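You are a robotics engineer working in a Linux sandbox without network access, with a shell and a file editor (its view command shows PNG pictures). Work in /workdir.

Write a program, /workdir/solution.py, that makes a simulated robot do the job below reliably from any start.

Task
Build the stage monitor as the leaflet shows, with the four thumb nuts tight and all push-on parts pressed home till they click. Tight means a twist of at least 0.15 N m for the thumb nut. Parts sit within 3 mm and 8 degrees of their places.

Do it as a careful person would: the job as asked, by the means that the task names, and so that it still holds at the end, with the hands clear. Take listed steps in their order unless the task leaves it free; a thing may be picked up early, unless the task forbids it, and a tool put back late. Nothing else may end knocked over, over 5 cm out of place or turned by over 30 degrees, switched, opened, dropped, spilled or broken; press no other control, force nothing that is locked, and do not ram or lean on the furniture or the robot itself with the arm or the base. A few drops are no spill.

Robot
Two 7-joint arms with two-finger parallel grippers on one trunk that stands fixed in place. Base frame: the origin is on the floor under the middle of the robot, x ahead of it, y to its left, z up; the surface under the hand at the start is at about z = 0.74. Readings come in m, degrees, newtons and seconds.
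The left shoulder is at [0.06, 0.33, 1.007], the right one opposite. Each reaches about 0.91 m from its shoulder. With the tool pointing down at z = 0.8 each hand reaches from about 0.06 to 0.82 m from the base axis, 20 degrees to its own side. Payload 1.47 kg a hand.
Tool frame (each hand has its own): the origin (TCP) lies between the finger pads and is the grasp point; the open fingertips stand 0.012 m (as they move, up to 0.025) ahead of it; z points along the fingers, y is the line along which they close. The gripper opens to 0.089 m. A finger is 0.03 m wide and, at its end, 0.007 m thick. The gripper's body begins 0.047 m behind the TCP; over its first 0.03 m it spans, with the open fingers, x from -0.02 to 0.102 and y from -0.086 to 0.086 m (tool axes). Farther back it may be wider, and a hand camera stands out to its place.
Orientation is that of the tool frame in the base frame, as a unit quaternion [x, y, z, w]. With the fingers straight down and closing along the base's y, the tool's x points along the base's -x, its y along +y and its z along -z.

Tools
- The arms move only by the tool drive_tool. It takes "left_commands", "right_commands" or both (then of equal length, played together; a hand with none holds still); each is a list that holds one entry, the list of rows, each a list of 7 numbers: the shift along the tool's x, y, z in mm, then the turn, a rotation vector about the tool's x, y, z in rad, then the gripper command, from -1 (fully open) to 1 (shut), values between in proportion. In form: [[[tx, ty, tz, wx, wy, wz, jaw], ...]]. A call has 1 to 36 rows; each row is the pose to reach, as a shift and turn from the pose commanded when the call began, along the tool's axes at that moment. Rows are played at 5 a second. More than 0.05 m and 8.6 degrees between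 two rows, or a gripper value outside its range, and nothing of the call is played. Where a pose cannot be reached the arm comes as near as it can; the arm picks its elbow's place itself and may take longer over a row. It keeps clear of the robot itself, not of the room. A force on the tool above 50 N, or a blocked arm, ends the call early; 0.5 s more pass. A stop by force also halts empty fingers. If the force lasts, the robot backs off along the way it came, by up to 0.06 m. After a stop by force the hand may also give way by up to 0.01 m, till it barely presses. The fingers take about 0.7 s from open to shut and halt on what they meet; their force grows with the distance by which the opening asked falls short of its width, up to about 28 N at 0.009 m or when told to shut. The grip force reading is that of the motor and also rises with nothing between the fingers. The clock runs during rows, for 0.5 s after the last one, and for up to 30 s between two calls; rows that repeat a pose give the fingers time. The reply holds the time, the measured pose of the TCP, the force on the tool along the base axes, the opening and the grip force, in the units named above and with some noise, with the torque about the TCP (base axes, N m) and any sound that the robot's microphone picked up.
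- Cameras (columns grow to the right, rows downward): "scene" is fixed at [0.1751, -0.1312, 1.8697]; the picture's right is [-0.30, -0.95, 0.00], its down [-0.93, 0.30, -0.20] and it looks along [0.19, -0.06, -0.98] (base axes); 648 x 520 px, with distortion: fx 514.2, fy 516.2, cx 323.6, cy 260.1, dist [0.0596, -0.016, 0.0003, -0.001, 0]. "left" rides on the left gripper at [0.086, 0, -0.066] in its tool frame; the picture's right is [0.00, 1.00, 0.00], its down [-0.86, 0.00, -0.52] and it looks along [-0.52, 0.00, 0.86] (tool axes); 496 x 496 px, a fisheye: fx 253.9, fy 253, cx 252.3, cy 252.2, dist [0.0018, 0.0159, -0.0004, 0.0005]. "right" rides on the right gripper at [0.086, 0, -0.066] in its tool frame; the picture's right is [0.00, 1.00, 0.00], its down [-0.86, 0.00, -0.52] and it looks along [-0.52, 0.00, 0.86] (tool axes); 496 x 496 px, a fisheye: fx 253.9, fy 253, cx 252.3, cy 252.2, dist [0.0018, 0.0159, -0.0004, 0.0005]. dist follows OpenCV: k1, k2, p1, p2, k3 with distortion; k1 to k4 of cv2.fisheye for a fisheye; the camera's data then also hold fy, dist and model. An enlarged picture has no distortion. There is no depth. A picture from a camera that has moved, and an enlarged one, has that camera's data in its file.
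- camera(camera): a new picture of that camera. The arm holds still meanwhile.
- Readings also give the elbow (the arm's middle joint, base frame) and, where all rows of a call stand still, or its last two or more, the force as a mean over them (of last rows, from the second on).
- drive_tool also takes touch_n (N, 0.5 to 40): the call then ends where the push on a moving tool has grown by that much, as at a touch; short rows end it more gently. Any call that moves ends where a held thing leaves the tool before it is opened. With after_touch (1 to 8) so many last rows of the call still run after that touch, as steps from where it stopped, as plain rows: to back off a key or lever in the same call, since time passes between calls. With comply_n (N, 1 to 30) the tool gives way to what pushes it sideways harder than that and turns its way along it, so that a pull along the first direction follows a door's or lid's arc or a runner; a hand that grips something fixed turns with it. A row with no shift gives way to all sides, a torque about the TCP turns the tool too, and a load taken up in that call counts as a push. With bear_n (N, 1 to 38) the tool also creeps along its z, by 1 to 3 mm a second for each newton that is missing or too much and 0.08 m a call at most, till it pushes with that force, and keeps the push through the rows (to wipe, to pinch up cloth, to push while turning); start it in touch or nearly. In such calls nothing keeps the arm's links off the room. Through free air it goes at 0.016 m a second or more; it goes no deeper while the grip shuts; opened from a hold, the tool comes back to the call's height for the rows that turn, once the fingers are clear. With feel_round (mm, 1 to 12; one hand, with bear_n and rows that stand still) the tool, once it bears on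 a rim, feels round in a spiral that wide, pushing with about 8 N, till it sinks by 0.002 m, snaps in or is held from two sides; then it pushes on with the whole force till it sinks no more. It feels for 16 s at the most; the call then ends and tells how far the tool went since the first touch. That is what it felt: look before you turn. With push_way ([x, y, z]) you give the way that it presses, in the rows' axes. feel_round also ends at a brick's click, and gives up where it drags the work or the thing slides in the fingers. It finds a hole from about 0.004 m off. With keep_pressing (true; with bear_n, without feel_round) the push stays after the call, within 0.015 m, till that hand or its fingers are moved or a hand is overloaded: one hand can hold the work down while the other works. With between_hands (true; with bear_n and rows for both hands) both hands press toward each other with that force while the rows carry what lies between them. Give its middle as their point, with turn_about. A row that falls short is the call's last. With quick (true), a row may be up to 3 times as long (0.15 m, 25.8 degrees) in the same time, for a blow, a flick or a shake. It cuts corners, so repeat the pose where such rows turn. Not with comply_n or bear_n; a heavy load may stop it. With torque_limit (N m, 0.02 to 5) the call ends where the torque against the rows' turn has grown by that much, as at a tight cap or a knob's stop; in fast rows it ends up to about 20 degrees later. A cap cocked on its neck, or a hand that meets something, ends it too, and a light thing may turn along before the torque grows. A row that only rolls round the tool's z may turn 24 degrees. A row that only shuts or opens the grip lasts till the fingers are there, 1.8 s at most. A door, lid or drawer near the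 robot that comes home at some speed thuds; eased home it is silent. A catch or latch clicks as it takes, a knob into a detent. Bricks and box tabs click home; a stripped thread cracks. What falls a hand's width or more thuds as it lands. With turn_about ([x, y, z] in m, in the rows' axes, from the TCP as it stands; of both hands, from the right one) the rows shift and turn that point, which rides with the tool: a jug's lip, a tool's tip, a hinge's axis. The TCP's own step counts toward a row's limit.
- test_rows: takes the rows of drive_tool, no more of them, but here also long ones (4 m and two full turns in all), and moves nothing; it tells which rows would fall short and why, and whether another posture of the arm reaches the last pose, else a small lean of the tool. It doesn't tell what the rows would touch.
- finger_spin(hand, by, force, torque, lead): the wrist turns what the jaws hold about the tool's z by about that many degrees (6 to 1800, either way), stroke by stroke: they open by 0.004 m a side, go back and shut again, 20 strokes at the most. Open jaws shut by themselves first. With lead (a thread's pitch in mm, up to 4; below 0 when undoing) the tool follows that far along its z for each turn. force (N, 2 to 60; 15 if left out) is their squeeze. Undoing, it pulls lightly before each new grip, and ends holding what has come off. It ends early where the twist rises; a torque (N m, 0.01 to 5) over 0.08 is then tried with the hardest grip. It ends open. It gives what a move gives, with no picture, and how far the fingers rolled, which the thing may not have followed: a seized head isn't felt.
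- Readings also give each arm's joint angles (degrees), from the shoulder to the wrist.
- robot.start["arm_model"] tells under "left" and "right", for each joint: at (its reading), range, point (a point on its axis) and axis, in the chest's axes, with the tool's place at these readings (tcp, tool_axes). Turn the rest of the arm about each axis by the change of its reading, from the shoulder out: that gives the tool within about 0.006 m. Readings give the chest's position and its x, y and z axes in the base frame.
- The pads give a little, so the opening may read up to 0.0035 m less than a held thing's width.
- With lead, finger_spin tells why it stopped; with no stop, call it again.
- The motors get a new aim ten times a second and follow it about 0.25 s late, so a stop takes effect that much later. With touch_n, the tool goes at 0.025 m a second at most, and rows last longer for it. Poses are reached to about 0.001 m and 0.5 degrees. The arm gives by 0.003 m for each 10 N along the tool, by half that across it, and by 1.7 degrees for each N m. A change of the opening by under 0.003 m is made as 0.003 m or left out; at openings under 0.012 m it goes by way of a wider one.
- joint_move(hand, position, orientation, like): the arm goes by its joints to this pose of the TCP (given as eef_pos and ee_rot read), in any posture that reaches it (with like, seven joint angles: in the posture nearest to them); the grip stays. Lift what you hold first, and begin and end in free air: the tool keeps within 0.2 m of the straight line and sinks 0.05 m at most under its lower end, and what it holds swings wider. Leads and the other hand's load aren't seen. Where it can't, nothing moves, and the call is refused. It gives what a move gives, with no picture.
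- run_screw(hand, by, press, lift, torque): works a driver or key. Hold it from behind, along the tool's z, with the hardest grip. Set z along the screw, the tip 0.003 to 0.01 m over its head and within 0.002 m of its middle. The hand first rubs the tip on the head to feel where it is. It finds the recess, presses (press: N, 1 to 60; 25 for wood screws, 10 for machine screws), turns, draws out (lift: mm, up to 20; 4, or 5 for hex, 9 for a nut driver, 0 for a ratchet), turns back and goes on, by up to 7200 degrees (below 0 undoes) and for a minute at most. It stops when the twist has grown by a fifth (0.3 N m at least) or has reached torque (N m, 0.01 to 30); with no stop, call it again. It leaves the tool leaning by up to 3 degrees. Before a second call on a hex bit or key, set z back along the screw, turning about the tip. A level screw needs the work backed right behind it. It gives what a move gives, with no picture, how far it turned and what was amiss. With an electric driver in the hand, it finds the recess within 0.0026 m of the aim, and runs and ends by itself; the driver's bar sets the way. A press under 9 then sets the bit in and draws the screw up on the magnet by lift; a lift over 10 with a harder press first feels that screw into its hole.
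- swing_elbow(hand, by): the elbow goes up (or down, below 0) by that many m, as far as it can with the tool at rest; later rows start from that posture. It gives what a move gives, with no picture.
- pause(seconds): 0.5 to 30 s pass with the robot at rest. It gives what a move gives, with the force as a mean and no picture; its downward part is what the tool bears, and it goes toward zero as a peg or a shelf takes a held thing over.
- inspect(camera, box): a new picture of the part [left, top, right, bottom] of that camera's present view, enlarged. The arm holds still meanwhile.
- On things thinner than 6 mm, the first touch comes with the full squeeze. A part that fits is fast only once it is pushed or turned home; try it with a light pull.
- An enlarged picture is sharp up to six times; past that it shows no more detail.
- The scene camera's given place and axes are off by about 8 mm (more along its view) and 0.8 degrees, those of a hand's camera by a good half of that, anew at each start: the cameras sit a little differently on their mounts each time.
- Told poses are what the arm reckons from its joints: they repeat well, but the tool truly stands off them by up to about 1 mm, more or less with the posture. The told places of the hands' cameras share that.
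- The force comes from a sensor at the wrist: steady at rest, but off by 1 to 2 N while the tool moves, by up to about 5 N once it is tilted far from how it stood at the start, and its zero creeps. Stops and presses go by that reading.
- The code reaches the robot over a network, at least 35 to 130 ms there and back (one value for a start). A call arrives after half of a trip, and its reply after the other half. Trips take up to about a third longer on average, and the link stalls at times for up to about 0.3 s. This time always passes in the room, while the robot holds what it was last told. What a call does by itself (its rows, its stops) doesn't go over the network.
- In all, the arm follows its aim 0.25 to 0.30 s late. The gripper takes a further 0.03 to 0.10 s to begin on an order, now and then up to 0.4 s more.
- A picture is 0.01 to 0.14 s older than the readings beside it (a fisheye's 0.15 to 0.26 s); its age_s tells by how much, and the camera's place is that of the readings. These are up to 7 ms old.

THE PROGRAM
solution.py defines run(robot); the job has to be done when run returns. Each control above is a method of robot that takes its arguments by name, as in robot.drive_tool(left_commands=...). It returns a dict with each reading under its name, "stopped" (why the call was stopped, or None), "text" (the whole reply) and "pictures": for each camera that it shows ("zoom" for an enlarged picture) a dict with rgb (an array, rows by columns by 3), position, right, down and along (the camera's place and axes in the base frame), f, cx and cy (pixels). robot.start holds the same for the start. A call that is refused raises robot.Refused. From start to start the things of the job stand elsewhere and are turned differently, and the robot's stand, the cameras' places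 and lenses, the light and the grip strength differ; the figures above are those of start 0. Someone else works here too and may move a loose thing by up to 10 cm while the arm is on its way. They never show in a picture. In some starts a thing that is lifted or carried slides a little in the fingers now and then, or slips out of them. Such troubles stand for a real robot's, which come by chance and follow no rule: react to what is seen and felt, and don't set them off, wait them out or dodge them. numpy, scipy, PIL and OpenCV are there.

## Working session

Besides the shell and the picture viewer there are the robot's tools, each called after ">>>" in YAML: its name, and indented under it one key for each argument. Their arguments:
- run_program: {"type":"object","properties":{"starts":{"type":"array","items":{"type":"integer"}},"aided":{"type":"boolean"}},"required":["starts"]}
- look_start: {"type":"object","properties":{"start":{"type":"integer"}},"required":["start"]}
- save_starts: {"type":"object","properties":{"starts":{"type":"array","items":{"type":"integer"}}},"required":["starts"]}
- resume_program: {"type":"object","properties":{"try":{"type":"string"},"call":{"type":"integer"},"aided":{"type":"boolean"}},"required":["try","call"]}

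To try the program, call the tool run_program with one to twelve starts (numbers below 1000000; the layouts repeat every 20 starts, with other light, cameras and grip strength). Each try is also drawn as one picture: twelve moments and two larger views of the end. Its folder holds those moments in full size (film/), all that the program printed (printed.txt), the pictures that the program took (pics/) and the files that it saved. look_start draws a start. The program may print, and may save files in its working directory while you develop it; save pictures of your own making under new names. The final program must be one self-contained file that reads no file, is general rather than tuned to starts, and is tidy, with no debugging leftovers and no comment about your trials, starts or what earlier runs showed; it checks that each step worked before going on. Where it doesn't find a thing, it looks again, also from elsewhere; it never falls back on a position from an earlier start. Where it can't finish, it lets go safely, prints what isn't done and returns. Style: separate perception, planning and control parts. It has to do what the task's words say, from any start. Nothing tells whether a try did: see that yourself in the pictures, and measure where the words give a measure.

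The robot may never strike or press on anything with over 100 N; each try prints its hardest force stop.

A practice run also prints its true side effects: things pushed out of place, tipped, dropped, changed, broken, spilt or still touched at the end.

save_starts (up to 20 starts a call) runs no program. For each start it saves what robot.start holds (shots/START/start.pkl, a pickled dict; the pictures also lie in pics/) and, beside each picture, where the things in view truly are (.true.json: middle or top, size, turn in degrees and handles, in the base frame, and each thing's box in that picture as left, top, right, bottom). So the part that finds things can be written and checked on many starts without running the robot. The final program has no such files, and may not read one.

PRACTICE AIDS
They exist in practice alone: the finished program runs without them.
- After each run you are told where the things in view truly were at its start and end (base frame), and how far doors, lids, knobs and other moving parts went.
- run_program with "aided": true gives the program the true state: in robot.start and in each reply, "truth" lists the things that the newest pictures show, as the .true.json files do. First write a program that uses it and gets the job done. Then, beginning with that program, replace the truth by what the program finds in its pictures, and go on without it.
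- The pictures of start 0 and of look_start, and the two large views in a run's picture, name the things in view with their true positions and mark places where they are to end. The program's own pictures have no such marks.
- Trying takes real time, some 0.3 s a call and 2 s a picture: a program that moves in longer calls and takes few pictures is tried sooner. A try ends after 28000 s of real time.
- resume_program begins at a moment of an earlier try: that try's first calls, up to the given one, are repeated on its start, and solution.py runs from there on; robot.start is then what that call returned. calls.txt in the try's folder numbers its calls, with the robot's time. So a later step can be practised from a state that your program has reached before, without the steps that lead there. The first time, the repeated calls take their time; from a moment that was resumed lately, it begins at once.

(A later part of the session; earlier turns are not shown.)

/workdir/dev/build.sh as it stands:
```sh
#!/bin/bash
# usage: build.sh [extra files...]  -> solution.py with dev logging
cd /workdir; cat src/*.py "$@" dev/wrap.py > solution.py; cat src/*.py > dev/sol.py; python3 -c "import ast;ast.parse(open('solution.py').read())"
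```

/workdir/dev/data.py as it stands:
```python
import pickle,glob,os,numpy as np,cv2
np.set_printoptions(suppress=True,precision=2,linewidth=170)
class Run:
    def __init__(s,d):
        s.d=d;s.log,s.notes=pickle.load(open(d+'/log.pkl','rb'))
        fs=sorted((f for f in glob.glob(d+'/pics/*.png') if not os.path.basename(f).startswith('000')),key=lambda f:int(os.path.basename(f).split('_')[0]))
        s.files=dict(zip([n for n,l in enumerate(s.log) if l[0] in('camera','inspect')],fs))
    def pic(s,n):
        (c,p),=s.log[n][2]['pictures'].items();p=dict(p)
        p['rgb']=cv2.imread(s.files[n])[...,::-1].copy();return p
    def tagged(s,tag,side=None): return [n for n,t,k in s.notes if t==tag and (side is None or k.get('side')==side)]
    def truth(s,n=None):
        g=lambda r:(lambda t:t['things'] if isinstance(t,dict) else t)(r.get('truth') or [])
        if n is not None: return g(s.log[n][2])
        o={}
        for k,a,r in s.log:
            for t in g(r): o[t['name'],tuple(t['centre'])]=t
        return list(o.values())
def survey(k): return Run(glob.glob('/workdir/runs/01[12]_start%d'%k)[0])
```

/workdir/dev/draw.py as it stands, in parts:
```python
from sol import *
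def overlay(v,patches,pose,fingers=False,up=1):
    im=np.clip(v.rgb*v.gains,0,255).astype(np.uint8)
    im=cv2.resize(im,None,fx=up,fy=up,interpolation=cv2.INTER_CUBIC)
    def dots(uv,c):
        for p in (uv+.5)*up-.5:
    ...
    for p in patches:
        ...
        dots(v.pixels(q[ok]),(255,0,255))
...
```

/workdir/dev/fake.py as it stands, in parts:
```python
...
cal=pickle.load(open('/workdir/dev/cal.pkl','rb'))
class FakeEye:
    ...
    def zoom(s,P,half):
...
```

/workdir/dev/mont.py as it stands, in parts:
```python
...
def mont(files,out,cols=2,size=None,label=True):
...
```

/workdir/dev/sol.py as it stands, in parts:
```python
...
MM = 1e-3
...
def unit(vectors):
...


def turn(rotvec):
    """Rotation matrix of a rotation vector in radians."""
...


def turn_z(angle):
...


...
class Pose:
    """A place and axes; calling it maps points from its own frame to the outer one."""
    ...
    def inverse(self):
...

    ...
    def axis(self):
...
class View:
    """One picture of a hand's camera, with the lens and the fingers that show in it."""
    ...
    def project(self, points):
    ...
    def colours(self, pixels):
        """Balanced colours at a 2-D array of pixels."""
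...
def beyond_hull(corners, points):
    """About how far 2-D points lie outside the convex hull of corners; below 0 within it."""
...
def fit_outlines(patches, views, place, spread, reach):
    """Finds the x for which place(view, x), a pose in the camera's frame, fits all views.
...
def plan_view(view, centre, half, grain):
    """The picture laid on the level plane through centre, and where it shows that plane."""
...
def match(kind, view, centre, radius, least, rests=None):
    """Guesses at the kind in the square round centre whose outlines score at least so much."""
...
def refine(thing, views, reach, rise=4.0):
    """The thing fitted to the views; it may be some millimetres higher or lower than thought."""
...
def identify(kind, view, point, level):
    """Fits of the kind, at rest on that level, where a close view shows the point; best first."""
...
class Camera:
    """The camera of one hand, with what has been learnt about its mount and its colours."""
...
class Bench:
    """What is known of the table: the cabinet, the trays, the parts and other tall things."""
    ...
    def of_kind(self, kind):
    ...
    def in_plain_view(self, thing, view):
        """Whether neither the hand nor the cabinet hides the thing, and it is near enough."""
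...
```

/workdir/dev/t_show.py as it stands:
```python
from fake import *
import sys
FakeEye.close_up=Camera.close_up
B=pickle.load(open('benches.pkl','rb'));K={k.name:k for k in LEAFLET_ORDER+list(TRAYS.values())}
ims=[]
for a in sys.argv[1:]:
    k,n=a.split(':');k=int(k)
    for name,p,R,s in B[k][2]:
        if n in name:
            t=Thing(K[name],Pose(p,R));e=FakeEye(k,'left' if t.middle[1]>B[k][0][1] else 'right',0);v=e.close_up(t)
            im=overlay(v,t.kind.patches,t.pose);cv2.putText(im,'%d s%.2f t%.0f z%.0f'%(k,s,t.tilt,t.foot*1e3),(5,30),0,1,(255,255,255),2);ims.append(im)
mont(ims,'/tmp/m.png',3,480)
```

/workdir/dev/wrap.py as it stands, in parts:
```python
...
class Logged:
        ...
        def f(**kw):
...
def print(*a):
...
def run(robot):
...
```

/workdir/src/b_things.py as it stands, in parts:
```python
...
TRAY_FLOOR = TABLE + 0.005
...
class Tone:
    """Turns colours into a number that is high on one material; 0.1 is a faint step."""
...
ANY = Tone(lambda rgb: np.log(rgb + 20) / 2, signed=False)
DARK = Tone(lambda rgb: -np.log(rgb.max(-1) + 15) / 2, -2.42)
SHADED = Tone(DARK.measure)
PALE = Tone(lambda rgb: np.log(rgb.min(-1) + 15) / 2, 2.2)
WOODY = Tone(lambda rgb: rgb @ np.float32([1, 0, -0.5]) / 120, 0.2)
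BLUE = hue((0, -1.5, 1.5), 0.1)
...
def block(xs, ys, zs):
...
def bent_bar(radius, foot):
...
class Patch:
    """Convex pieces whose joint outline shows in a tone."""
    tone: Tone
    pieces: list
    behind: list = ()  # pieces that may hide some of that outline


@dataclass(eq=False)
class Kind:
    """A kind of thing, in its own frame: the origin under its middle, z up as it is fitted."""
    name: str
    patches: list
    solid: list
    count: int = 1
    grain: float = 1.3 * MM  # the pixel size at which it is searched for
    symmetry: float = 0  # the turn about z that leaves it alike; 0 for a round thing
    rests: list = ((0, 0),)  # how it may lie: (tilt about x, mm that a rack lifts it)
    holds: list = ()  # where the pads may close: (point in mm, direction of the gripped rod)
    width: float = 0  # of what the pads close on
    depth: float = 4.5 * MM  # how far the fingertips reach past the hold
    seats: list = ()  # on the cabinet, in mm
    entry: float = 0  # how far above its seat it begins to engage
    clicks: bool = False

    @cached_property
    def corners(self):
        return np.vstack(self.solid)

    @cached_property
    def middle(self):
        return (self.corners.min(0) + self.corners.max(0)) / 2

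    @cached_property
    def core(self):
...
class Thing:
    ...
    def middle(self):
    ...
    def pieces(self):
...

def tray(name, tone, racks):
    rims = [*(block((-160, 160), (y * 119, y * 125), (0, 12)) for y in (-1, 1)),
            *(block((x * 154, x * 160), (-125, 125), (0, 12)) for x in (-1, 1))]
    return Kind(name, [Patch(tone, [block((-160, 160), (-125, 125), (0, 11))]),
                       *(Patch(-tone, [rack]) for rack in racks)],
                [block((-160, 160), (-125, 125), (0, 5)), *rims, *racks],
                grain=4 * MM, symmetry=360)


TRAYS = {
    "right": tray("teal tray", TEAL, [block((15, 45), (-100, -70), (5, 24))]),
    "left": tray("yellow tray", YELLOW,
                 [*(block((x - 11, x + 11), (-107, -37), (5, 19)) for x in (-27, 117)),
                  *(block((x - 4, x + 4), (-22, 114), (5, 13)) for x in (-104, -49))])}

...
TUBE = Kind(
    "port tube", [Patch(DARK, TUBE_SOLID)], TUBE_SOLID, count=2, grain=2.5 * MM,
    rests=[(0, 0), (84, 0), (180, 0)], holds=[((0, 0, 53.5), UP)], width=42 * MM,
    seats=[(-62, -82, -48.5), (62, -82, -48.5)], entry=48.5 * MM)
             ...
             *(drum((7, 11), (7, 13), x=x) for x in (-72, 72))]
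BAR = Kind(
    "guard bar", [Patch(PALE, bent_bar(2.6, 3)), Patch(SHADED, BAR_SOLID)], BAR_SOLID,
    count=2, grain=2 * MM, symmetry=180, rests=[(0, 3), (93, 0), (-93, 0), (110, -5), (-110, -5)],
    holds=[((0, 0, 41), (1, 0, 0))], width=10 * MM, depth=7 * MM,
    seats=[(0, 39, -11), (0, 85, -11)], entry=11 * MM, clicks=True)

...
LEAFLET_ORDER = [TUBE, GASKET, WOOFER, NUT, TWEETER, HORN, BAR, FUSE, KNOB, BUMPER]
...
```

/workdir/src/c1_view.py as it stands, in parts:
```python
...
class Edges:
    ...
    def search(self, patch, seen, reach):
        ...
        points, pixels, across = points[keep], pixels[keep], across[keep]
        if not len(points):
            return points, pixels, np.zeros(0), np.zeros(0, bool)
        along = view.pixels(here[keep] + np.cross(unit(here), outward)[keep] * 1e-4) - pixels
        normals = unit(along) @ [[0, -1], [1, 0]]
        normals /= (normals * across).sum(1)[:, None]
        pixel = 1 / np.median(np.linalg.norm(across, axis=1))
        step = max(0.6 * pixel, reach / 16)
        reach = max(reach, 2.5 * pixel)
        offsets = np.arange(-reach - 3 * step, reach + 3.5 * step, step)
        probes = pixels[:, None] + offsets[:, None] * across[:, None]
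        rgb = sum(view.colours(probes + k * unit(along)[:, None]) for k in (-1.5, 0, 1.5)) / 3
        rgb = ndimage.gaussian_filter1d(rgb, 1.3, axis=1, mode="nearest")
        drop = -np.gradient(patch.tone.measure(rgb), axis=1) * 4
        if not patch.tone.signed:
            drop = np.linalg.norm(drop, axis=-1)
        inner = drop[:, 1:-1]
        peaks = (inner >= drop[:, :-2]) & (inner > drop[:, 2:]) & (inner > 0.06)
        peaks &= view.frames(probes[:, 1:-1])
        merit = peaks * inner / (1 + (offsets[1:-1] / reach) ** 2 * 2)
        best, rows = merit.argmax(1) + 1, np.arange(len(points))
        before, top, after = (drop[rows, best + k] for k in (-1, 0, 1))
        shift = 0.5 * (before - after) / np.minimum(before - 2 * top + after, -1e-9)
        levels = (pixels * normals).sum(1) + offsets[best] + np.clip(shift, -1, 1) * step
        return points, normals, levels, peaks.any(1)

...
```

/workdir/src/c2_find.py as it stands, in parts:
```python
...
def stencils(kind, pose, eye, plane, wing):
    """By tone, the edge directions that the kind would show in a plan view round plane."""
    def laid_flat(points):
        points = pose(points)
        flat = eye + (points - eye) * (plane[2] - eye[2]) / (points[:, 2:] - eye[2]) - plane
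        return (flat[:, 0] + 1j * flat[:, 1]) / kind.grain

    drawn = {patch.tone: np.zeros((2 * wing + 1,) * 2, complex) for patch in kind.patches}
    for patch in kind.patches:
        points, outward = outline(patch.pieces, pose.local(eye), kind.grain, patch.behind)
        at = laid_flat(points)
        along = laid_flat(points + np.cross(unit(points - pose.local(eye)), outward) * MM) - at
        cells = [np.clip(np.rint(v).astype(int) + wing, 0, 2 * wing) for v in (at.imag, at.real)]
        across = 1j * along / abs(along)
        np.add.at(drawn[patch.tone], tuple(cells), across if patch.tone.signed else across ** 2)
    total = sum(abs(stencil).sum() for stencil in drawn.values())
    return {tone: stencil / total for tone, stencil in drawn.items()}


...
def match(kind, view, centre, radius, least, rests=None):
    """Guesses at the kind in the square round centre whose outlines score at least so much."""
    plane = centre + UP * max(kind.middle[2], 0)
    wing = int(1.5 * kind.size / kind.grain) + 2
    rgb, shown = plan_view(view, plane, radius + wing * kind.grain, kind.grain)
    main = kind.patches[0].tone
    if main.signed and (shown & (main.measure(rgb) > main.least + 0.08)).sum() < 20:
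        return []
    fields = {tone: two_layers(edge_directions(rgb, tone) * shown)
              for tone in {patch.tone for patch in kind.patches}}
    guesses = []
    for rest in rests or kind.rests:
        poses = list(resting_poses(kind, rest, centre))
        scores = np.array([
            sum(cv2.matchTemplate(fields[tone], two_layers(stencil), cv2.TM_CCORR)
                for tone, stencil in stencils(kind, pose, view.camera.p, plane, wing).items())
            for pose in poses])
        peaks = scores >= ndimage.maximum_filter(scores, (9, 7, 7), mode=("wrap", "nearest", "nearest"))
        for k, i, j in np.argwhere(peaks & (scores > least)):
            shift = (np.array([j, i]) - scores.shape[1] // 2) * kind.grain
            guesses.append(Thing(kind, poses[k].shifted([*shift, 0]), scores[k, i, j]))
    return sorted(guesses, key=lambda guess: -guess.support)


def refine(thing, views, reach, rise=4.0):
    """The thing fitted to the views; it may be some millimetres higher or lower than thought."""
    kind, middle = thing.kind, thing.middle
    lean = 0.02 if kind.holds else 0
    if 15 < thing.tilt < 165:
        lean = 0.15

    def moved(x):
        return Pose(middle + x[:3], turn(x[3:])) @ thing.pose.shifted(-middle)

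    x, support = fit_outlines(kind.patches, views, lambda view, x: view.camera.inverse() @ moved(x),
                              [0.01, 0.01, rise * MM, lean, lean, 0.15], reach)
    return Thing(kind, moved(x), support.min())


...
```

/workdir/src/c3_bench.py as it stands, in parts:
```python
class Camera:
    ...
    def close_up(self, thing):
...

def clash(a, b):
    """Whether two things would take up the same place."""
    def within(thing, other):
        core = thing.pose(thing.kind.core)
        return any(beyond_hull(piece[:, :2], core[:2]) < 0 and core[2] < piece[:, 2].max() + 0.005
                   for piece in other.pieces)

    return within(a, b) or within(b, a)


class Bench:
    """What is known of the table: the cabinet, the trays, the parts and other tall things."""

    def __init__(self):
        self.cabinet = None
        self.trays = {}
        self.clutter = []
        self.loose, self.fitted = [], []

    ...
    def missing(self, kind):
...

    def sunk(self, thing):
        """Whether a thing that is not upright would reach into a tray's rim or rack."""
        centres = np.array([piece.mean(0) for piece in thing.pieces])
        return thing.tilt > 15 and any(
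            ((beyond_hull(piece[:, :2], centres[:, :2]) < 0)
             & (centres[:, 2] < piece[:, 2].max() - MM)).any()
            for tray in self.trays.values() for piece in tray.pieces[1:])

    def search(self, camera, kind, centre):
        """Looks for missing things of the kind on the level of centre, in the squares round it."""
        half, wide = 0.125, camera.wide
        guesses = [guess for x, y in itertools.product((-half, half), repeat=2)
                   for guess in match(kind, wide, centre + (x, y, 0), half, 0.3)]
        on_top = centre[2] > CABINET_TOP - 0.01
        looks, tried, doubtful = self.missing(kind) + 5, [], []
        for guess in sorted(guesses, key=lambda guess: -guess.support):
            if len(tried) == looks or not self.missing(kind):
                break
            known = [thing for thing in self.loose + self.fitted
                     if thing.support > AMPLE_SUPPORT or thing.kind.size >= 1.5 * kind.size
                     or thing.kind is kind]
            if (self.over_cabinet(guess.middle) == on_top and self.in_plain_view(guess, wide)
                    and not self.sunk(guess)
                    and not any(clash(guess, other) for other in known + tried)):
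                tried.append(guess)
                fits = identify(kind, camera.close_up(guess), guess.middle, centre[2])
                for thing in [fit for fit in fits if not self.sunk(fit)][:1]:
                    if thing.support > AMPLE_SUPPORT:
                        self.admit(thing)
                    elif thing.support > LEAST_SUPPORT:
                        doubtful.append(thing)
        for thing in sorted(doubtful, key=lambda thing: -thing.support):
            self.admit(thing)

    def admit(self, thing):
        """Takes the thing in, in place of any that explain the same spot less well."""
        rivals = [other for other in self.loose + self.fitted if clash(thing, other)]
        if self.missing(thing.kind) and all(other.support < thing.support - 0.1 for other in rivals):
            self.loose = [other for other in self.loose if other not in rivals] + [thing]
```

```bash
cd /workdir && python3 - <<'E'
p='src/b_things.py';s=open(p).read()
s=s.replace('SHADED = Tone(DARK.measure)\n','')
s=s.replace('''    behind: list = ()  # pieces that may hide some of that outline
''','''    behind: list = ()  # pieces that may hide some of that outline
    slack: float = 1.0  # above 1 for a gleam, whose edges shift with the light
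''')
s=s.replace('''    "guard bar", [Patch(PALE, bent_bar(2.6, 3)), Patch(SHADED, BAR_SOLID)], BAR_SOLID,
    count=2, grain=2 * MM, symmetry=180, rests=[(0, 3), (93, 0), (-93, 0), (110, -5), (-110, -5)],''','''    "guard bar",
    [Patch(PALE, BAR_GLEAM[part], BAR_GLEAM[rest], slack=2)
     for part, rest in ((np.s_[3:4], np.s_[2:5:2]), (np.s_[:3], np.s_[3:4]), (np.s_[4:], np.s_[3:4]))],
    BAR_SOLID, count=2, grain=2 * MM, symmetry=180, rests=[(0, 3), (95, -1), (-95, -1)],''').replace("BAR = Kind(","BAR_GLEAM = bent_bar(3.3, 3)\nBAR = Kind(")
open(p,'w').write(s)
p='src/c1_view.py';s=open(p).read()
s=s.replace("reach = max(reach, 2.5 * pixel)\n","reach = max(reach, 2.5 * pixel, 1.2 * MM * patch.slack)\n")
s=s.replace('''        return points, normals, levels, peaks.any(1)''','''        return points, normals / patch.slack, levels / patch.slack, peaks.any(1)''')
open(p,'w').write(s)
E
dev/build.sh; cd dev; cat > t_bar.py <<'E'
from fake import *
import sys,time
FakeEye.close_up=Camera.close_up
B=pickle.load(open('benches.pkl','rb'))
def one(k):
    b=Bench();o=[];t0=time.time()
    e=FakeEye(k,'left',0);b.cabinet=e.cab;c=np.r_[e.cab.p[:2]+[-.02,.3],TRAY_FLOOR]
    K={k.name:k for k in LEAFLET_ORDER+list(TRAYS.values())}
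    for n,p,R,s in B[k][2]:
        if n=='yellow tray': b.trays[1]=Thing(K[n],Pose(p,R))
        if n in('woofer','gasket'): b.loose.append(Thing(K[n],Pose(p,R)))
    T=[(np.array(t['centre']),t['tilt']) for t in e.run.truth() if t['name']=='guard bar']
    BAR.count=3
    b.search(e,BAR,c)
    for t in b.of_kind(BAR):
        d,p,tl=min([(np.linalg.norm((p-t.middle)[:2]),p,tl) for p,tl in T],key=lambda x:x[0])
        o.append('s%.2f %s t%.0f/%.0f'%(t.support,np.round((t.middle-p)*1e3).astype(int),t.tilt,tl))
    print(k,'%.0fs'%(time.time()-t0),o,flush=True)
if __name__=='__main__':
    import multiprocessing as mp
    cv2.setNumThreads(1)
    mp.Pool(2).map(one,[0,2,6,5,8,10,11,12,16,17],1)
E
sleep 20; OMP_NUM_THREADS=1 python3 t_bar.py
python3 - <<'E'
from fake import *
e=FakeEye(1,'right',0);T=[t for t in e.run.truth() if t['name']=='port tube'];print([(t['centre'],t['tilt']) for t in T])
for t in T:
    P=np.array(t['centre'])
    print([(g.middle.round(3),round(g.tilt),round(g.support,2)) for g in match(TUBE,e.wide,np.r_[P[:2],.745],.025,.3)[:4]])
    print('  ',[(g.middle.round(3),round(g.tilt),round(g.support,2)) for g in identify(TUBE,e.zoom(P,.055),P,.745)[:4]])
E
```

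```text
0 14s ['s0.72 [ 1  2 -1] t95/94', 's0.55 [ 2 -3  0] t0/0']
2 14s ['s0.64 [2 0 0] t0/0', 's0.45 [-147   97    0] t0/0', 's0.45 [41 60 -1] t94/110']
6 14s ['s0.68 [-2 -3  0] t95/94', 's0.52 [ 0 -2  0] t0/0', 's0.49 [ 49   1 -21] t91/0']
5 14s ['s0.69 [0 0 0] t0/0', 's0.58 [ 1 -1  0] t0/0', 's0.52 [-148   61    0] t0/0']
8 14s ['s0.55 [2 1 0] t0/0', 's0.55 [-3  0  0] t0/0', 's0.53 [-149   80    0] t0/0']
10 14s ['s0.58 [ 3 -2  0] t0/0', 's0.54 [ 3 -2  0] t0/0']
12 14s ['s0.62 [-4  1  0] t0/0', 's0.58 [ 1 -3  0] t0/0']
11 14s ['s0.70 [3 0 0] t0/0', 's0.62 [ 0 -1  0] t0/0', 's0.52 [-135  117    0] t0/0']
16 14s ['s0.57 [ 2 -3  0] t0/0', 's0.49 [-1 -1  0] t0/0']
17 14s ['s0.58 [ 1 -3  0] t0/0', 's0.53 [-6  0  0] t0/0', 's0.47 [-65 246 -21] t94/0']
[([0.644, -0.549, 0.764], 84), ([0.637, -0.6, 0.774], 0)]
[(array([ 0.64, -0.55,  0.76]), 84, np.float32(0.9)), (array([ 0.64, -0.55,  0.76]), 84, np.float32(0.82)), (array([ 0.64, -0.57,  0.76]), 84, np.float32(0.57)), (array([ 0.65, -0.57,  0.76]), 84, np.float32(0.56))]
   [(array([ 0.64, -0.55,  0.76]), 84, np.float64(0.68)), (array([ 0.64, -0.55,  0.76]), 86, np.float64(0.49)), (array([ 0.62, -0.56,  0.77]), 0, np.float64(0.24)), (array([ 0.63, -0.54,  0.77]), 0, np.float64(0.18))]
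[(array([ 0.64, -0.6 ,  0.77]), 0, np.float32(0.79)), (array([ 0.64, -0.6 ,  0.77]), 180, np.float32(0.78)), (array([ 0.64, -0.6 ,  0.76]), 84, np.float32(0.72)), (array([ 0.66, -0.59,  0.76]), 84, np.float32(0.72))]
   [(array([ 0.64, -0.6 ,  0.77]), 0, np.float64(0.72)), (array([ 0.64, -0.6 ,  0.76]), 86, np.float64(0.3)), (array([ 0.64, -0.6 ,  0.77]), 180, np.float64(0.39)), (array([ 0.65, -0.6 ,  0.76]), 84, np.float64(0.24))]
```

```bash
cd /workdir/dev; python3 - <<'E'
from fake import *
for k,j,i in((4,0,0),(4,1,1),(16,0,0),(0,0,0),(0,1,0),(6,0,0),(2,0,0),(2,1,0)):
    e=FakeEye(k,'left',j);T=sorted([t for t in e.run.truth() if t['name']=='guard bar'],key=lambda t:-t['tilt']);t=T[i]
    best=None
    for sg in(1,-1):
        R=turn_z(t['yaw']+90)@turn([np.radians(t['tilt']*sg),0,0]);p=Pose(np.array(t['centre'])-R@BAR.middle,R)
        v=e.zoom(np.array(t['centre']),.1);c=p(np.c_[np.linspace(-.045,.045,40),np.zeros(40),np.full(40,.041)])
        n=unit(np.cross(c-v.camera.p,R[:,0]));o=np.arange(-8,8.1,1)*1e-3
        rgb=v.colours(v.project(c[:,None]+n[:,None]*o[:,None])).mean(0)
        if best is None or rgb[8,2]>best[8,2]: best=rgb
    print(k,j,t['tilt']);print(' R',best[:,0].astype(int));print(' B',best[:,2].astype(int))
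FakeEye.close_up=Camera.close_up
e=FakeEye(1,'right',0);b=Bench();b.cabinet=e.cab;c=np.r_[e.cab.p[:2]+[-.02,-.35],TRAY_FLOOR]
G=sorted([g for x,y in itertools.product((-.125,.125),repeat=2) for g in match(TUBE,e.wide,c+(x,y,0),.125,.3)],key=lambda g:-g.support)
print([(g.middle.round(3).tolist(),round(g.tilt),round(float(g.support),2),bool(b.in_plain_view(g,e.wide))) for g in G[:7]])
E
```

```text
4 0 0
 R [130 135 139 138 101  79  72  91 146 203 182 114  87 101 150 152 152]
 B [ 42  44  46  48  38  47  61  89 141 192 167  97  65  50  59  52  52]
4 1 0
 R [138 136 135 135 119  98  92 127 214 263 229 119  71  85 170 174 175]
 B [ 48  48  48  51  52  62  82 130 211 256 216 104  58  42  72  61  61]
16 0 0
 R [118 120 125 126  99  77  70  90 145 196 175 109  82  98 144 146 145]
 B [ 38  38  40  43  36  44  58  85 138 187 163  95  60  46  55  50  49]
0 0 94
 R [111 109 103 101  87  90 142 195 169 123  90  81  90  84  80  95 109]
 B [ 42  41  39  41  45  65 122 174 161 128  84  53  39  29  27  35  42]
0 1 94
 R [128 118 107 117 108 109 158 202 200 173 118  92 100 109 115 125 133]
 B [ 50  47  41  45  50  71 131 175 176 168 119  70  51  46  46  50  54]
6 0 94
 R [126 101 103 108 106 142 205 225 212 144  98 104 118 122 128 133 136]
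 B [ 50  36  34  42  62 117 191 216 201 128  71  55  49  47  49  52  54]
2 0 110
 R [ 83  68  70  87  89  97 124 172 183 130  83  71  85 105 111 115 118]
 B [ 76  62  63  77  73  75 101 151 167 121  80  68  82 104 110 114 117]
2 1 110
 R [ 62  58  80  85  88 112 180 228 189 115  76  83 111 117 118 119 120]
 B [ 56  52  72  73  68  88 161 223 188 114  76  81 109 115 117 118 119]
[([0.643, -0.548, 0.764], 84, 0.88, True), ([0.643, -0.545, 0.764], 84, 0.79, True), ([0.643, -0.6, 0.774], 180, 0.73, True), ([0.655, -0.595, 0.764], 84, 0.71, True), ([0.46, -0.345, 0.764], 84, 0.69, False), ([0.643, -0.585, 0.764], 84, 0.69, True), ([0.648, -0.61, 0.764], 84, 0.69, True)]
```

```bash
cd /workdir && python3 - <<'E'
p='src/b_things.py';s=open(p).read()
a=s.index('BAR_GLEAM =');b=s.index('    holds=[((0, 0, 41)')
s=s[:a]+'''BAR_GLEAM = bent_bar(2.7, 3)
BAR = Kind(
    "guard bar",
    [Patch(ANY, BAR_SOLID[3:4], BAR_SOLID[2:5:2]),
     Patch(ANY, [*BAR_SOLID[:3], BAR_SOLID[10]], BAR_SOLID[3:4]),
     Patch(ANY, [*BAR_SOLID[4:7], BAR_SOLID[9]], BAR_SOLID[3:4])],
    BAR_SOLID, count=2, grain=2 * MM, symmetry=180, rests=[(0, 3), (95, -1), (-95, -1)],
    lying=[Patch(GLEAM, BAR_GLEAM[part], BAR_GLEAM[3:4] if part.start != 3 else (), slack=1.7)
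           for part in (np.s_[3:4], np.s_[:3], np.s_[4:])],
'''+s[b:]
s=s.replace("WOODY = Tone(","GLEAM = Tone(lambda rgb: np.maximum(PALE.measure(rgb), 2.33) * 1.5, 3.5)\nWOODY = Tone(")
s=s.replace('''    count: int = 1
''','''    lying: list = ()  # other patches, if it looks different on its side
    count: int = 1
''')
s=s.replace('''    @cached_property
    def corners(self):''','''    def looks(self, pose):
        return self.lying if self.lying and pose.axis[2] < 0.7 else self.patches

    @cached_property
    def corners(self):''')
open(p,'w').write(s)
p='src/c2_find.py';s=open(p).read()
s=s.replace("for patch in kind.patches}\n    for patch in kind.patches:","for patch in kind.looks(pose)}\n    for patch in kind.looks(pose):")
s=s.replace("{patch.tone for patch in kind.patches}}","{patch.tone for patch in (*kind.patches, *kind.lying)}}")
s=s.replace("x, support = fit_outlines(kind.patches, views, lambda view, x: view.camera.inverse() @ moved(x),","x, support = fit_outlines(kind.looks(thing.pose), views,\n                              lambda view, x: view.camera.inverse() @ moved(x),")
open(p,'w').write(s)
p='src/c3_bench.py';s=open(p).read()
a=s.index('    def sunk(');b=s.index('    def search(')
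s=s[:a]+'''    def plausible(self, thing):
        """Nothing lies inside a tray's rim or rack, and a bar stands only in its rack."""
        raised = [piece for tray in self.trays.values() for piece in tray.pieces[1:]]

        def sunk(points):
            return np.any([(beyond_hull(piece[:, :2], points[:, :2]) < 0)
                           & (points[:, 2] < piece[:, 2].max() - MM) for piece in raised], axis=0)

        if 15 < thing.tilt < 165:
            return not sunk(np.array([piece.mean(0) for piece in thing.pieces])).any()
        return thing.kind is not BAR or sunk(thing.pose(block((-76, 76), (0,), (3,)))).all()

'''+s[b:]
s=s.replace("and not self.sunk(guess)","and self.plausible(guess)").replace("if not self.sunk(fit)","if self.plausible(fit)")
open(p,'w').write(s)
E
sed -i 's/overlay(v,t.kind.patches/overlay(v,t.kind.looks(t.pose)/' dev/t_show.py
dev/build.sh; cd dev; OMP_NUM_THREADS=1 python3 t_bar.py
```

```text
0 14s ['s0.84 [ 1 -1 -1] t0/0', 's0.64 [ 1  1 -1] t94/94']
2 14s ['s0.89 [-1 -1 -1] t0/0']
6 11s ['s0.48 [-2 -5 -1] t0/0', 's0.48 [-1 -3 -1] t97/94']
5 14s ['s0.89 [ 1  0 -2] t0/0', 's0.82 [-1  1 -1] t0/0']
8 13s ['s0.91 [ 1  2 -1] t0/0', 's0.43 [ -4 -10   0] t0/0']
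10 11s ['s0.84 [ 1  0 -1] t0/0', 's0.88 [ 2  1 -1] t0/0']
11 14s ['s0.87 [0 0 0] t0/0', 's0.92 [0 0 0] t0/0']
12 14s ['s0.84 [0 0 0] t0/0', 's0.87 [1 0 0] t0/0']
16 14s ['s0.85 [ 1 -1 -1] t0/0', 's0.86 [0 0 0] t0/0']
17 14s ['s0.90 [ 0 -1 -1] t0/0']
```

```bash
cd /workdir && python3 - <<'E'
p='src/b_things.py';s=open(p).read()
s=s.replace("rests=[(0, 3), (95, -1), (-95, -1)],","rests=[(95, -1), (-95, -1)],")
s=s.replace("def tray(name, tone, racks):","def tray(name, tone, racks, seats=()):").replace("grain=4 * MM, symmetry=360)\n\n\nTRAYS","grain=4 * MM, symmetry=360, seats=seats)\n\n\nTRAYS")
s=s.replace("for x in (-104, -49))])}","for x in (-104, -49))],\n                 seats=[(45, -52, 8), (45, -92, 8)])}")
s=s.replace("seats: list = ()  # on the cabinet, in mm","seats: list = ()  # in mm: a part's places on the cabinet, or a tray's places for the bars")
open(p,'w').write(s)
p='src/c3_bench.py';s=open(p).read()
a=s.index('    def plausible(');b=s.index('    def search(')
s=s[:a]+'''    def search_racks(self, camera):
        """A bar can only stand upright in its rack."""
        for tray in self.trays.values():
            for seat in tray.kind.seats:
                guess = Thing(BAR, tray.pose @ Pose(np.array(seat) * MM))
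                if self.missing(BAR) and self.in_plain_view(guess, camera.wide):
                    thing = refine(guess, [camera.close_up(guess)], 2 * MM, rise=1)
                    if thing.support > 0.6:
                        self.admit(thing)

'''+s[b:]
s=s.replace("                    and self.plausible(guess)\n","").replace("for thing in [fit for fit in fits if self.plausible(fit)][:1]:","for thing in fits[:1]:")
s=s.replace('''        half, wide = 0.125, camera.wide
''','''        if kind is BAR:
            self.search_racks(camera)
        if not self.missing(kind):
            return
        half, wide = 0.125, camera.wide
''')
open(p,'w').write(s)
E
dev/build.sh; cd dev; sed -i 's/    BAR.count=3/    BAR.count=4/' t_bar.py;  OMP_NUM_THREADS=1 python3 t_bar.py
```

```text
0 9s ['s0.82 [0 0 0] t0/0', 's0.64 [ 1  1 -1] t94/94']
2 9s ['s0.88 [-1 -1  0] t0/0']
6 6s ['s0.81 [-3 -1  0] t0/0', 's0.48 [-1 -3 -1] t97/94']
5 7s ['s0.86 [-1  1  0] t0/0', 's0.82 [-1  1  0] t0/0']
10 7s ['s0.88 [1 1 0] t0/0', 's0.84 [0 1 0] t0/0']
8 8s ['s0.91 [1 2 0] t0/0', 's0.87 [1 2 0] t0/0']
12 9s ['s0.87 [0 0 0] t0/0', 's0.82 [0 0 0] t0/0']
11 9s ['s0.92 [0 0 0] t0/0', 's0.89 [0 0 0] t0/0']
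17 6s ['s0.90 [0 0 0] t0/0', 's0.84 [-1  0  0] t0/0']
16 8s ['s0.89 [ 0 -1  0] t0/0', 's0.83 [0 0 0] t0/0']
```

```bash
cd /workdir/dev; python3 - <<'E'
from fake import *
ims=[]
for k,j in((2,0),(2,1),(6,0),(6,1),(0,0),(0,1)):
    e=FakeEye(k,'left',j);t=sorted([t for t in e.run.truth() if t['name']=='guard bar'],key=lambda t:-t['tilt'])[0];P=np.array(t['centre'])
    G=match(BAR,e.wide,np.r_[P[:2],.745],.03,.1);v=e.zoom(P,.1);F=identify(BAR,v,P,.745)
    print(k,j,[(((g.middle-P)*1e3).round().tolist(),round(float(g.support),2)) for g in G[:2]],[(((g.middle-P)*1e3).round().tolist(),round(g.tilt),round(float(g.support),2)) for g in F[:2]])
    ims.append(overlay(v,BAR.lying,F[0].pose))
mont(ims,'/tmp/m.png',3)
E
```

```text
2 0 [([2.0, -4.0, -1.0], 0.57), ([6.0, 30.0, -1.0], 0.54)] [([5.0, -4.0, -1.0], 95, 0.31), ([5.0, -3.0, -1.0], 95, 0.3)]
2 1 [([2.0, -4.0, -1.0], 0.63), ([14.0, -4.0, -1.0], 0.57)] [([3.0, -3.0, -1.0], 95, 0.29), ([4.0, -4.0, -2.0], 94, 0.28)]
6 0 [([-2.0, -2.0, -0.0], 0.78), ([-2.0, -16.0, -0.0], 0.46)] [([-1.0, -2.0, -1.0], 95, 0.47), ([-11.0, -3.0, -1.0], 96, 0.22)]
6 1 [([0.0, -2.0, -0.0], 0.82), ([0.0, 12.0, -0.0], 0.56)] [([-1.0, -2.0, -1.0], 95, 0.62), ([-10.0, -1.0, -0.0], 95, 0.25)]
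0 0 [([0.0, 0.0, -0.0], 0.88), ([-14.0, 30.0, -0.0], 0.53)] [([1.0, 1.0, -1.0], 94, 0.61), ([4.0, -8.0, -1.0], 94, 0.31)]
0 1 [([0.0, 0.0, -0.0], 0.91), ([-14.0, 30.0, -0.0], 0.53)] [([1.0, 1.0, -1.0], 94, 0.77), ([-24.0, 28.0, -0.0], 95, 0.35)]
```

View /tmp/m.png

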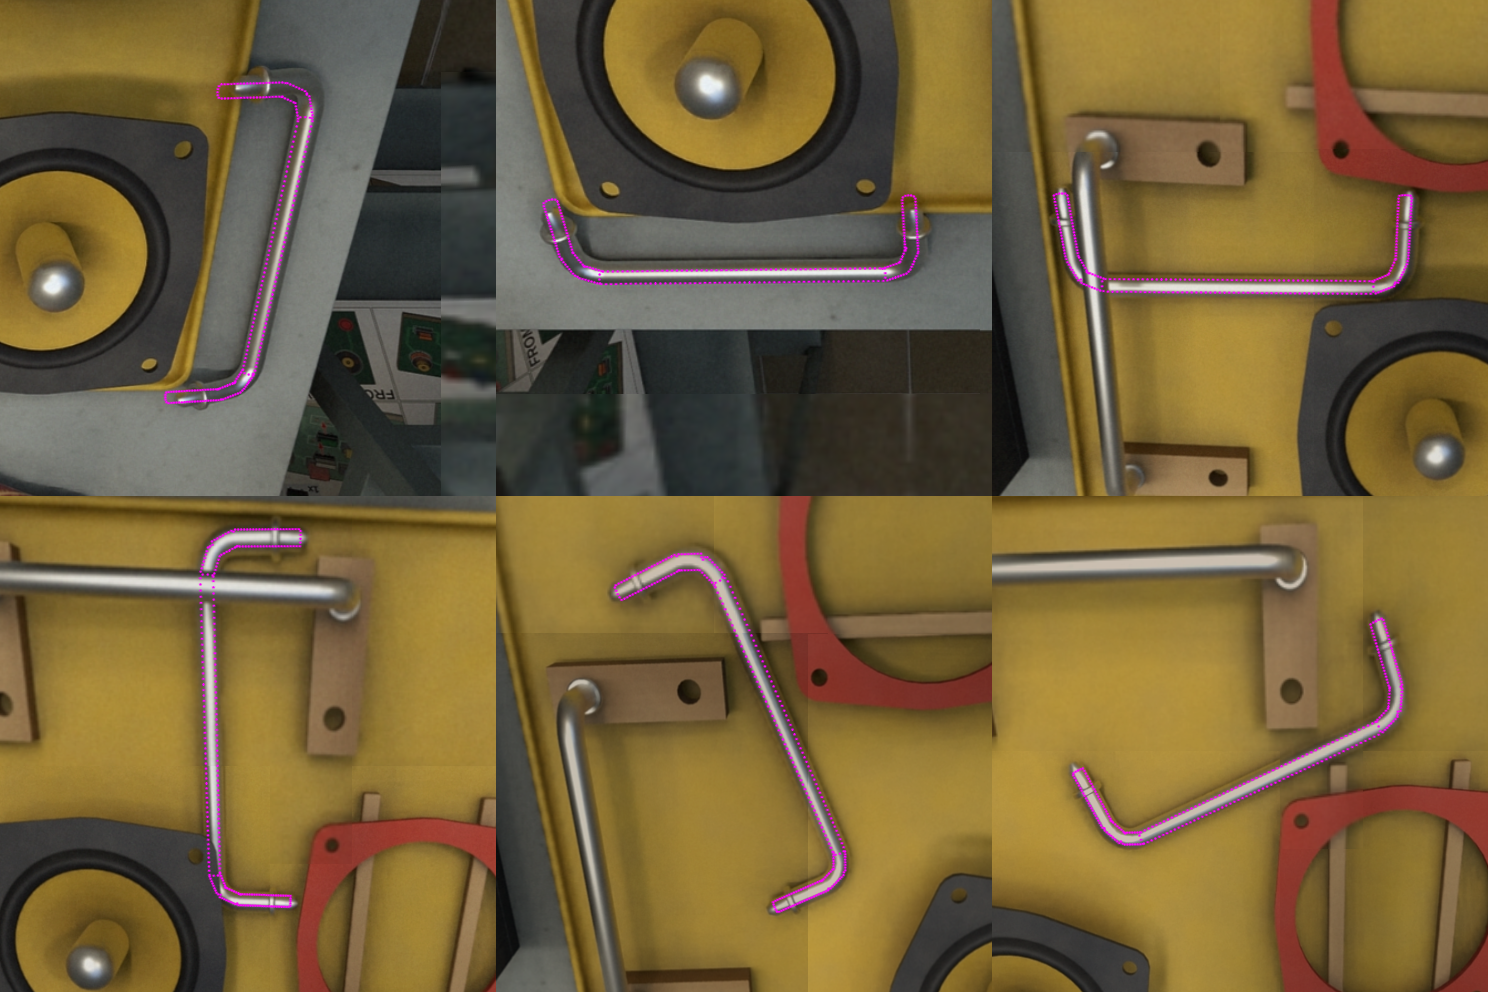

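```bash
cd /workdir/dev; cat > /tmp/t.py <<'E'
from fake import *
G=BAR_GLEAM;S=BAR_SOLID
V={'whole':[Patch(GLEAM,G,slack=1.7)],
'mid+anylegs':[Patch(GLEAM,G[2:5],slack=1.7),Patch(ANY,[S[0],S[8],S[10],S[6],S[7],S[9]],S[1:6],slack=1.3)],
'whole+feet':[Patch(GLEAM,G,slack=2),Patch(ANY,S[7:],S[:7],slack=1.3)],
'mid,legs':[Patch(GLEAM,G[2:5],slack=2),Patch(GLEAM,G[:2]+G[5:],G[2:5],slack=2)]}
D=[]
for k,j in((2,0),(2,1),(6,0),(6,1),(0,0),(0,1)):
    e=FakeEye(k,'left',j);t=sorted([t for t in e.run.truth() if t['name']=='guard bar'],key=lambda t:-t['tilt'])[0];P=np.array(t['centre'])
    D.append((e.zoom(P,.1),P))
BAR.rests=[(94,0),(-94,0),(110,-5),(-110,-5)]
for n,p in V.items():
    BAR.lying=p;o=[]
    for v,P in D:
        F=identify(BAR,v,P,.745);good=[f for f in F if np.linalg.norm(f.middle-P)<.008];bad=[f for f in F if np.linalg.norm(f.middle-P)>.015]
        o.append('%.2f(t%.0f e%.0f)/%.2f'%(good[0].support,good[0].tilt,1e3*np.linalg.norm(good[0].middle-P),bad[0].support if bad else 0))
    print(n,o)
E
PYTHONPATH=. python3 /tmp/t.py
```

```text
Traceback (most recent call last):
  File "/tmp/t.py", line 1, in <module>
    from fake import *
  File "/workdir/dev/fake.py", line 1, in <module>
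    from data import *
  File "/workdir/dev/data.py", line 1, in <module>
    import pickle,glob,os,numpy as np,cv2
ModuleNotFoundError: No module named 'cv2'
```

```bash
cd /workdir/dev; cp /tmp/t.py t_tmp.py; python3 t_tmp.py
```

```text
whole ['0.37(t112 e4)/0.30', '0.37(t112 e4)/0.31', '0.56(t110 e3)/0.20', '0.63(t95 e2)/0.00', '0.70(t109 e1)/0.32', '0.80(t92 e1)/0.42']
mid+anylegs ['0.65(t112 e2)/0.32', '0.66(t111 e2)/0.34', '0.68(t111 e2)/0.28', '0.55(t109 e1)/0.40', '0.59(t109 e2)/0.27', '0.75(t109 e2)/0.46']
whole+feet ['0.57(t107 e2)/0.30', '0.59(t111 e2)/0.28', '0.61(t110 e2)/0.38', '0.60(t108 e3)/0.00', '0.71(t95 e1)/0.21', '0.75(t94 e1)/0.36']
mid,legs ['0.38(t113 e3)/0.32', '0.36(t110 e2)/0.32', '0.63(t94 e2)/0.24', '0.69(t110 e2)/0.24', '0.73(t94 e1)/0.26', '0.87(t111 e2)/0.39']
```

```bash
cd /workdir && python3 - <<'E'
p='src/b_things.py';s=open(p).read()
a=s.index('    lying=[Patch(GLEAM');b=s.index('    holds=[((0, 0, 41)')
s=s[:a]+'''    lying=[Patch(GLEAM, bent_bar(2.7, 3), slack=2), Patch(ANY, BAR_SOLID[7:], BAR_SOLID[:7], 1.3)],
'''+s[b:]
s=s.replace("BAR_GLEAM = bent_bar(2.7, 3)\n","").replace("symmetry=180, rests=[(95, -1), (-95, -1)],","symmetry=180,\n    rests=[(94, 0), (-94, 0), (110, -5), (-110, -5)],")
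open(p,'w').write(s)
p='src/c3_bench.py';s=open(p).read()
a=s.index('def clash(');b=s.index('class Bench')
s=s[:a]+'''def clash(a, b, view):
    """Whether two things lay claim to the same spot of a picture."""
    def within(thing, other):
        core = view.project(thing.pose(thing.kind.core))
        return any(beyond_hull(view.project(piece), core) < 0 for piece in other.pieces)

    return (a.kind is b.kind or a.kind.size <= b.kind.size) and within(a, b) or (
        (a.kind is b.kind or b.kind.size < a.kind.size) and within(b, a))


'''+s[b:]
s=s.replace("clash(guess, other)","clash(guess, other, wide)").replace("self.admit(thing)","self.admit(thing, camera.wide)").replace("def admit(self, thing):","def admit(self, thing, view):").replace("clash(thing, other)]","clash(thing, other, view)]")
open(p,'w').write(s)
E
dev/build.sh; cd dev; python3 - <<'E'
from fake import *
ims=[]
for k in (0,2,3,5,7,10,13,19):
    r=survey(k);m,p,R,g=cal[k]['right'];v=View(r.pic(r.tagged('overview')[0]),.0889,m,g)
    r2=r.tagged('calib','right')[0];v=View(r.pic(r2),.0889,m,g)
    rgb,sh=plan_view(v,np.array([p[0]+.15,p[1],.74]),.6,.0035);ims.append(np.clip(rgb*sh[...,None],0,255).astype(np.uint8)[::-1])
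mont(ims,'/tmp/m.png',4)
E
```

```text
(no output)
```

View /tmp/m.png

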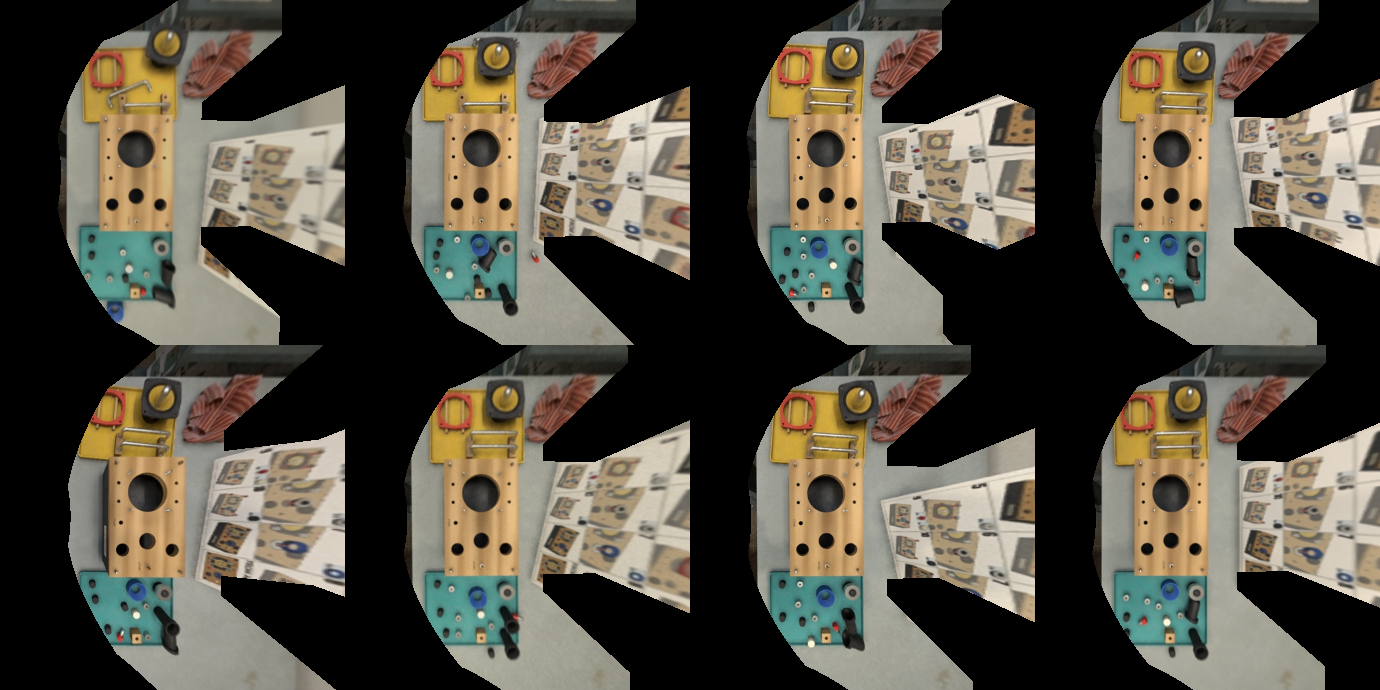

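```bash
cd /workdir; ls runs/011_start2/film | head -20; python3 dev/mont.py /tmp/m.png 2 640 runs/011_start2/film/00_* runs/011_start2/film/10_* runs/011_start0/film/10_* runs/012_start13/film/10_*
```

```text
00_0s.png
01_9s.png
02_24s.png
03_30s.png
04_35s.png
05_40s.png
06_54s.png
07_60s.png
08_65s.png
09_71s.png
10_84s.png
11_85s.png
```

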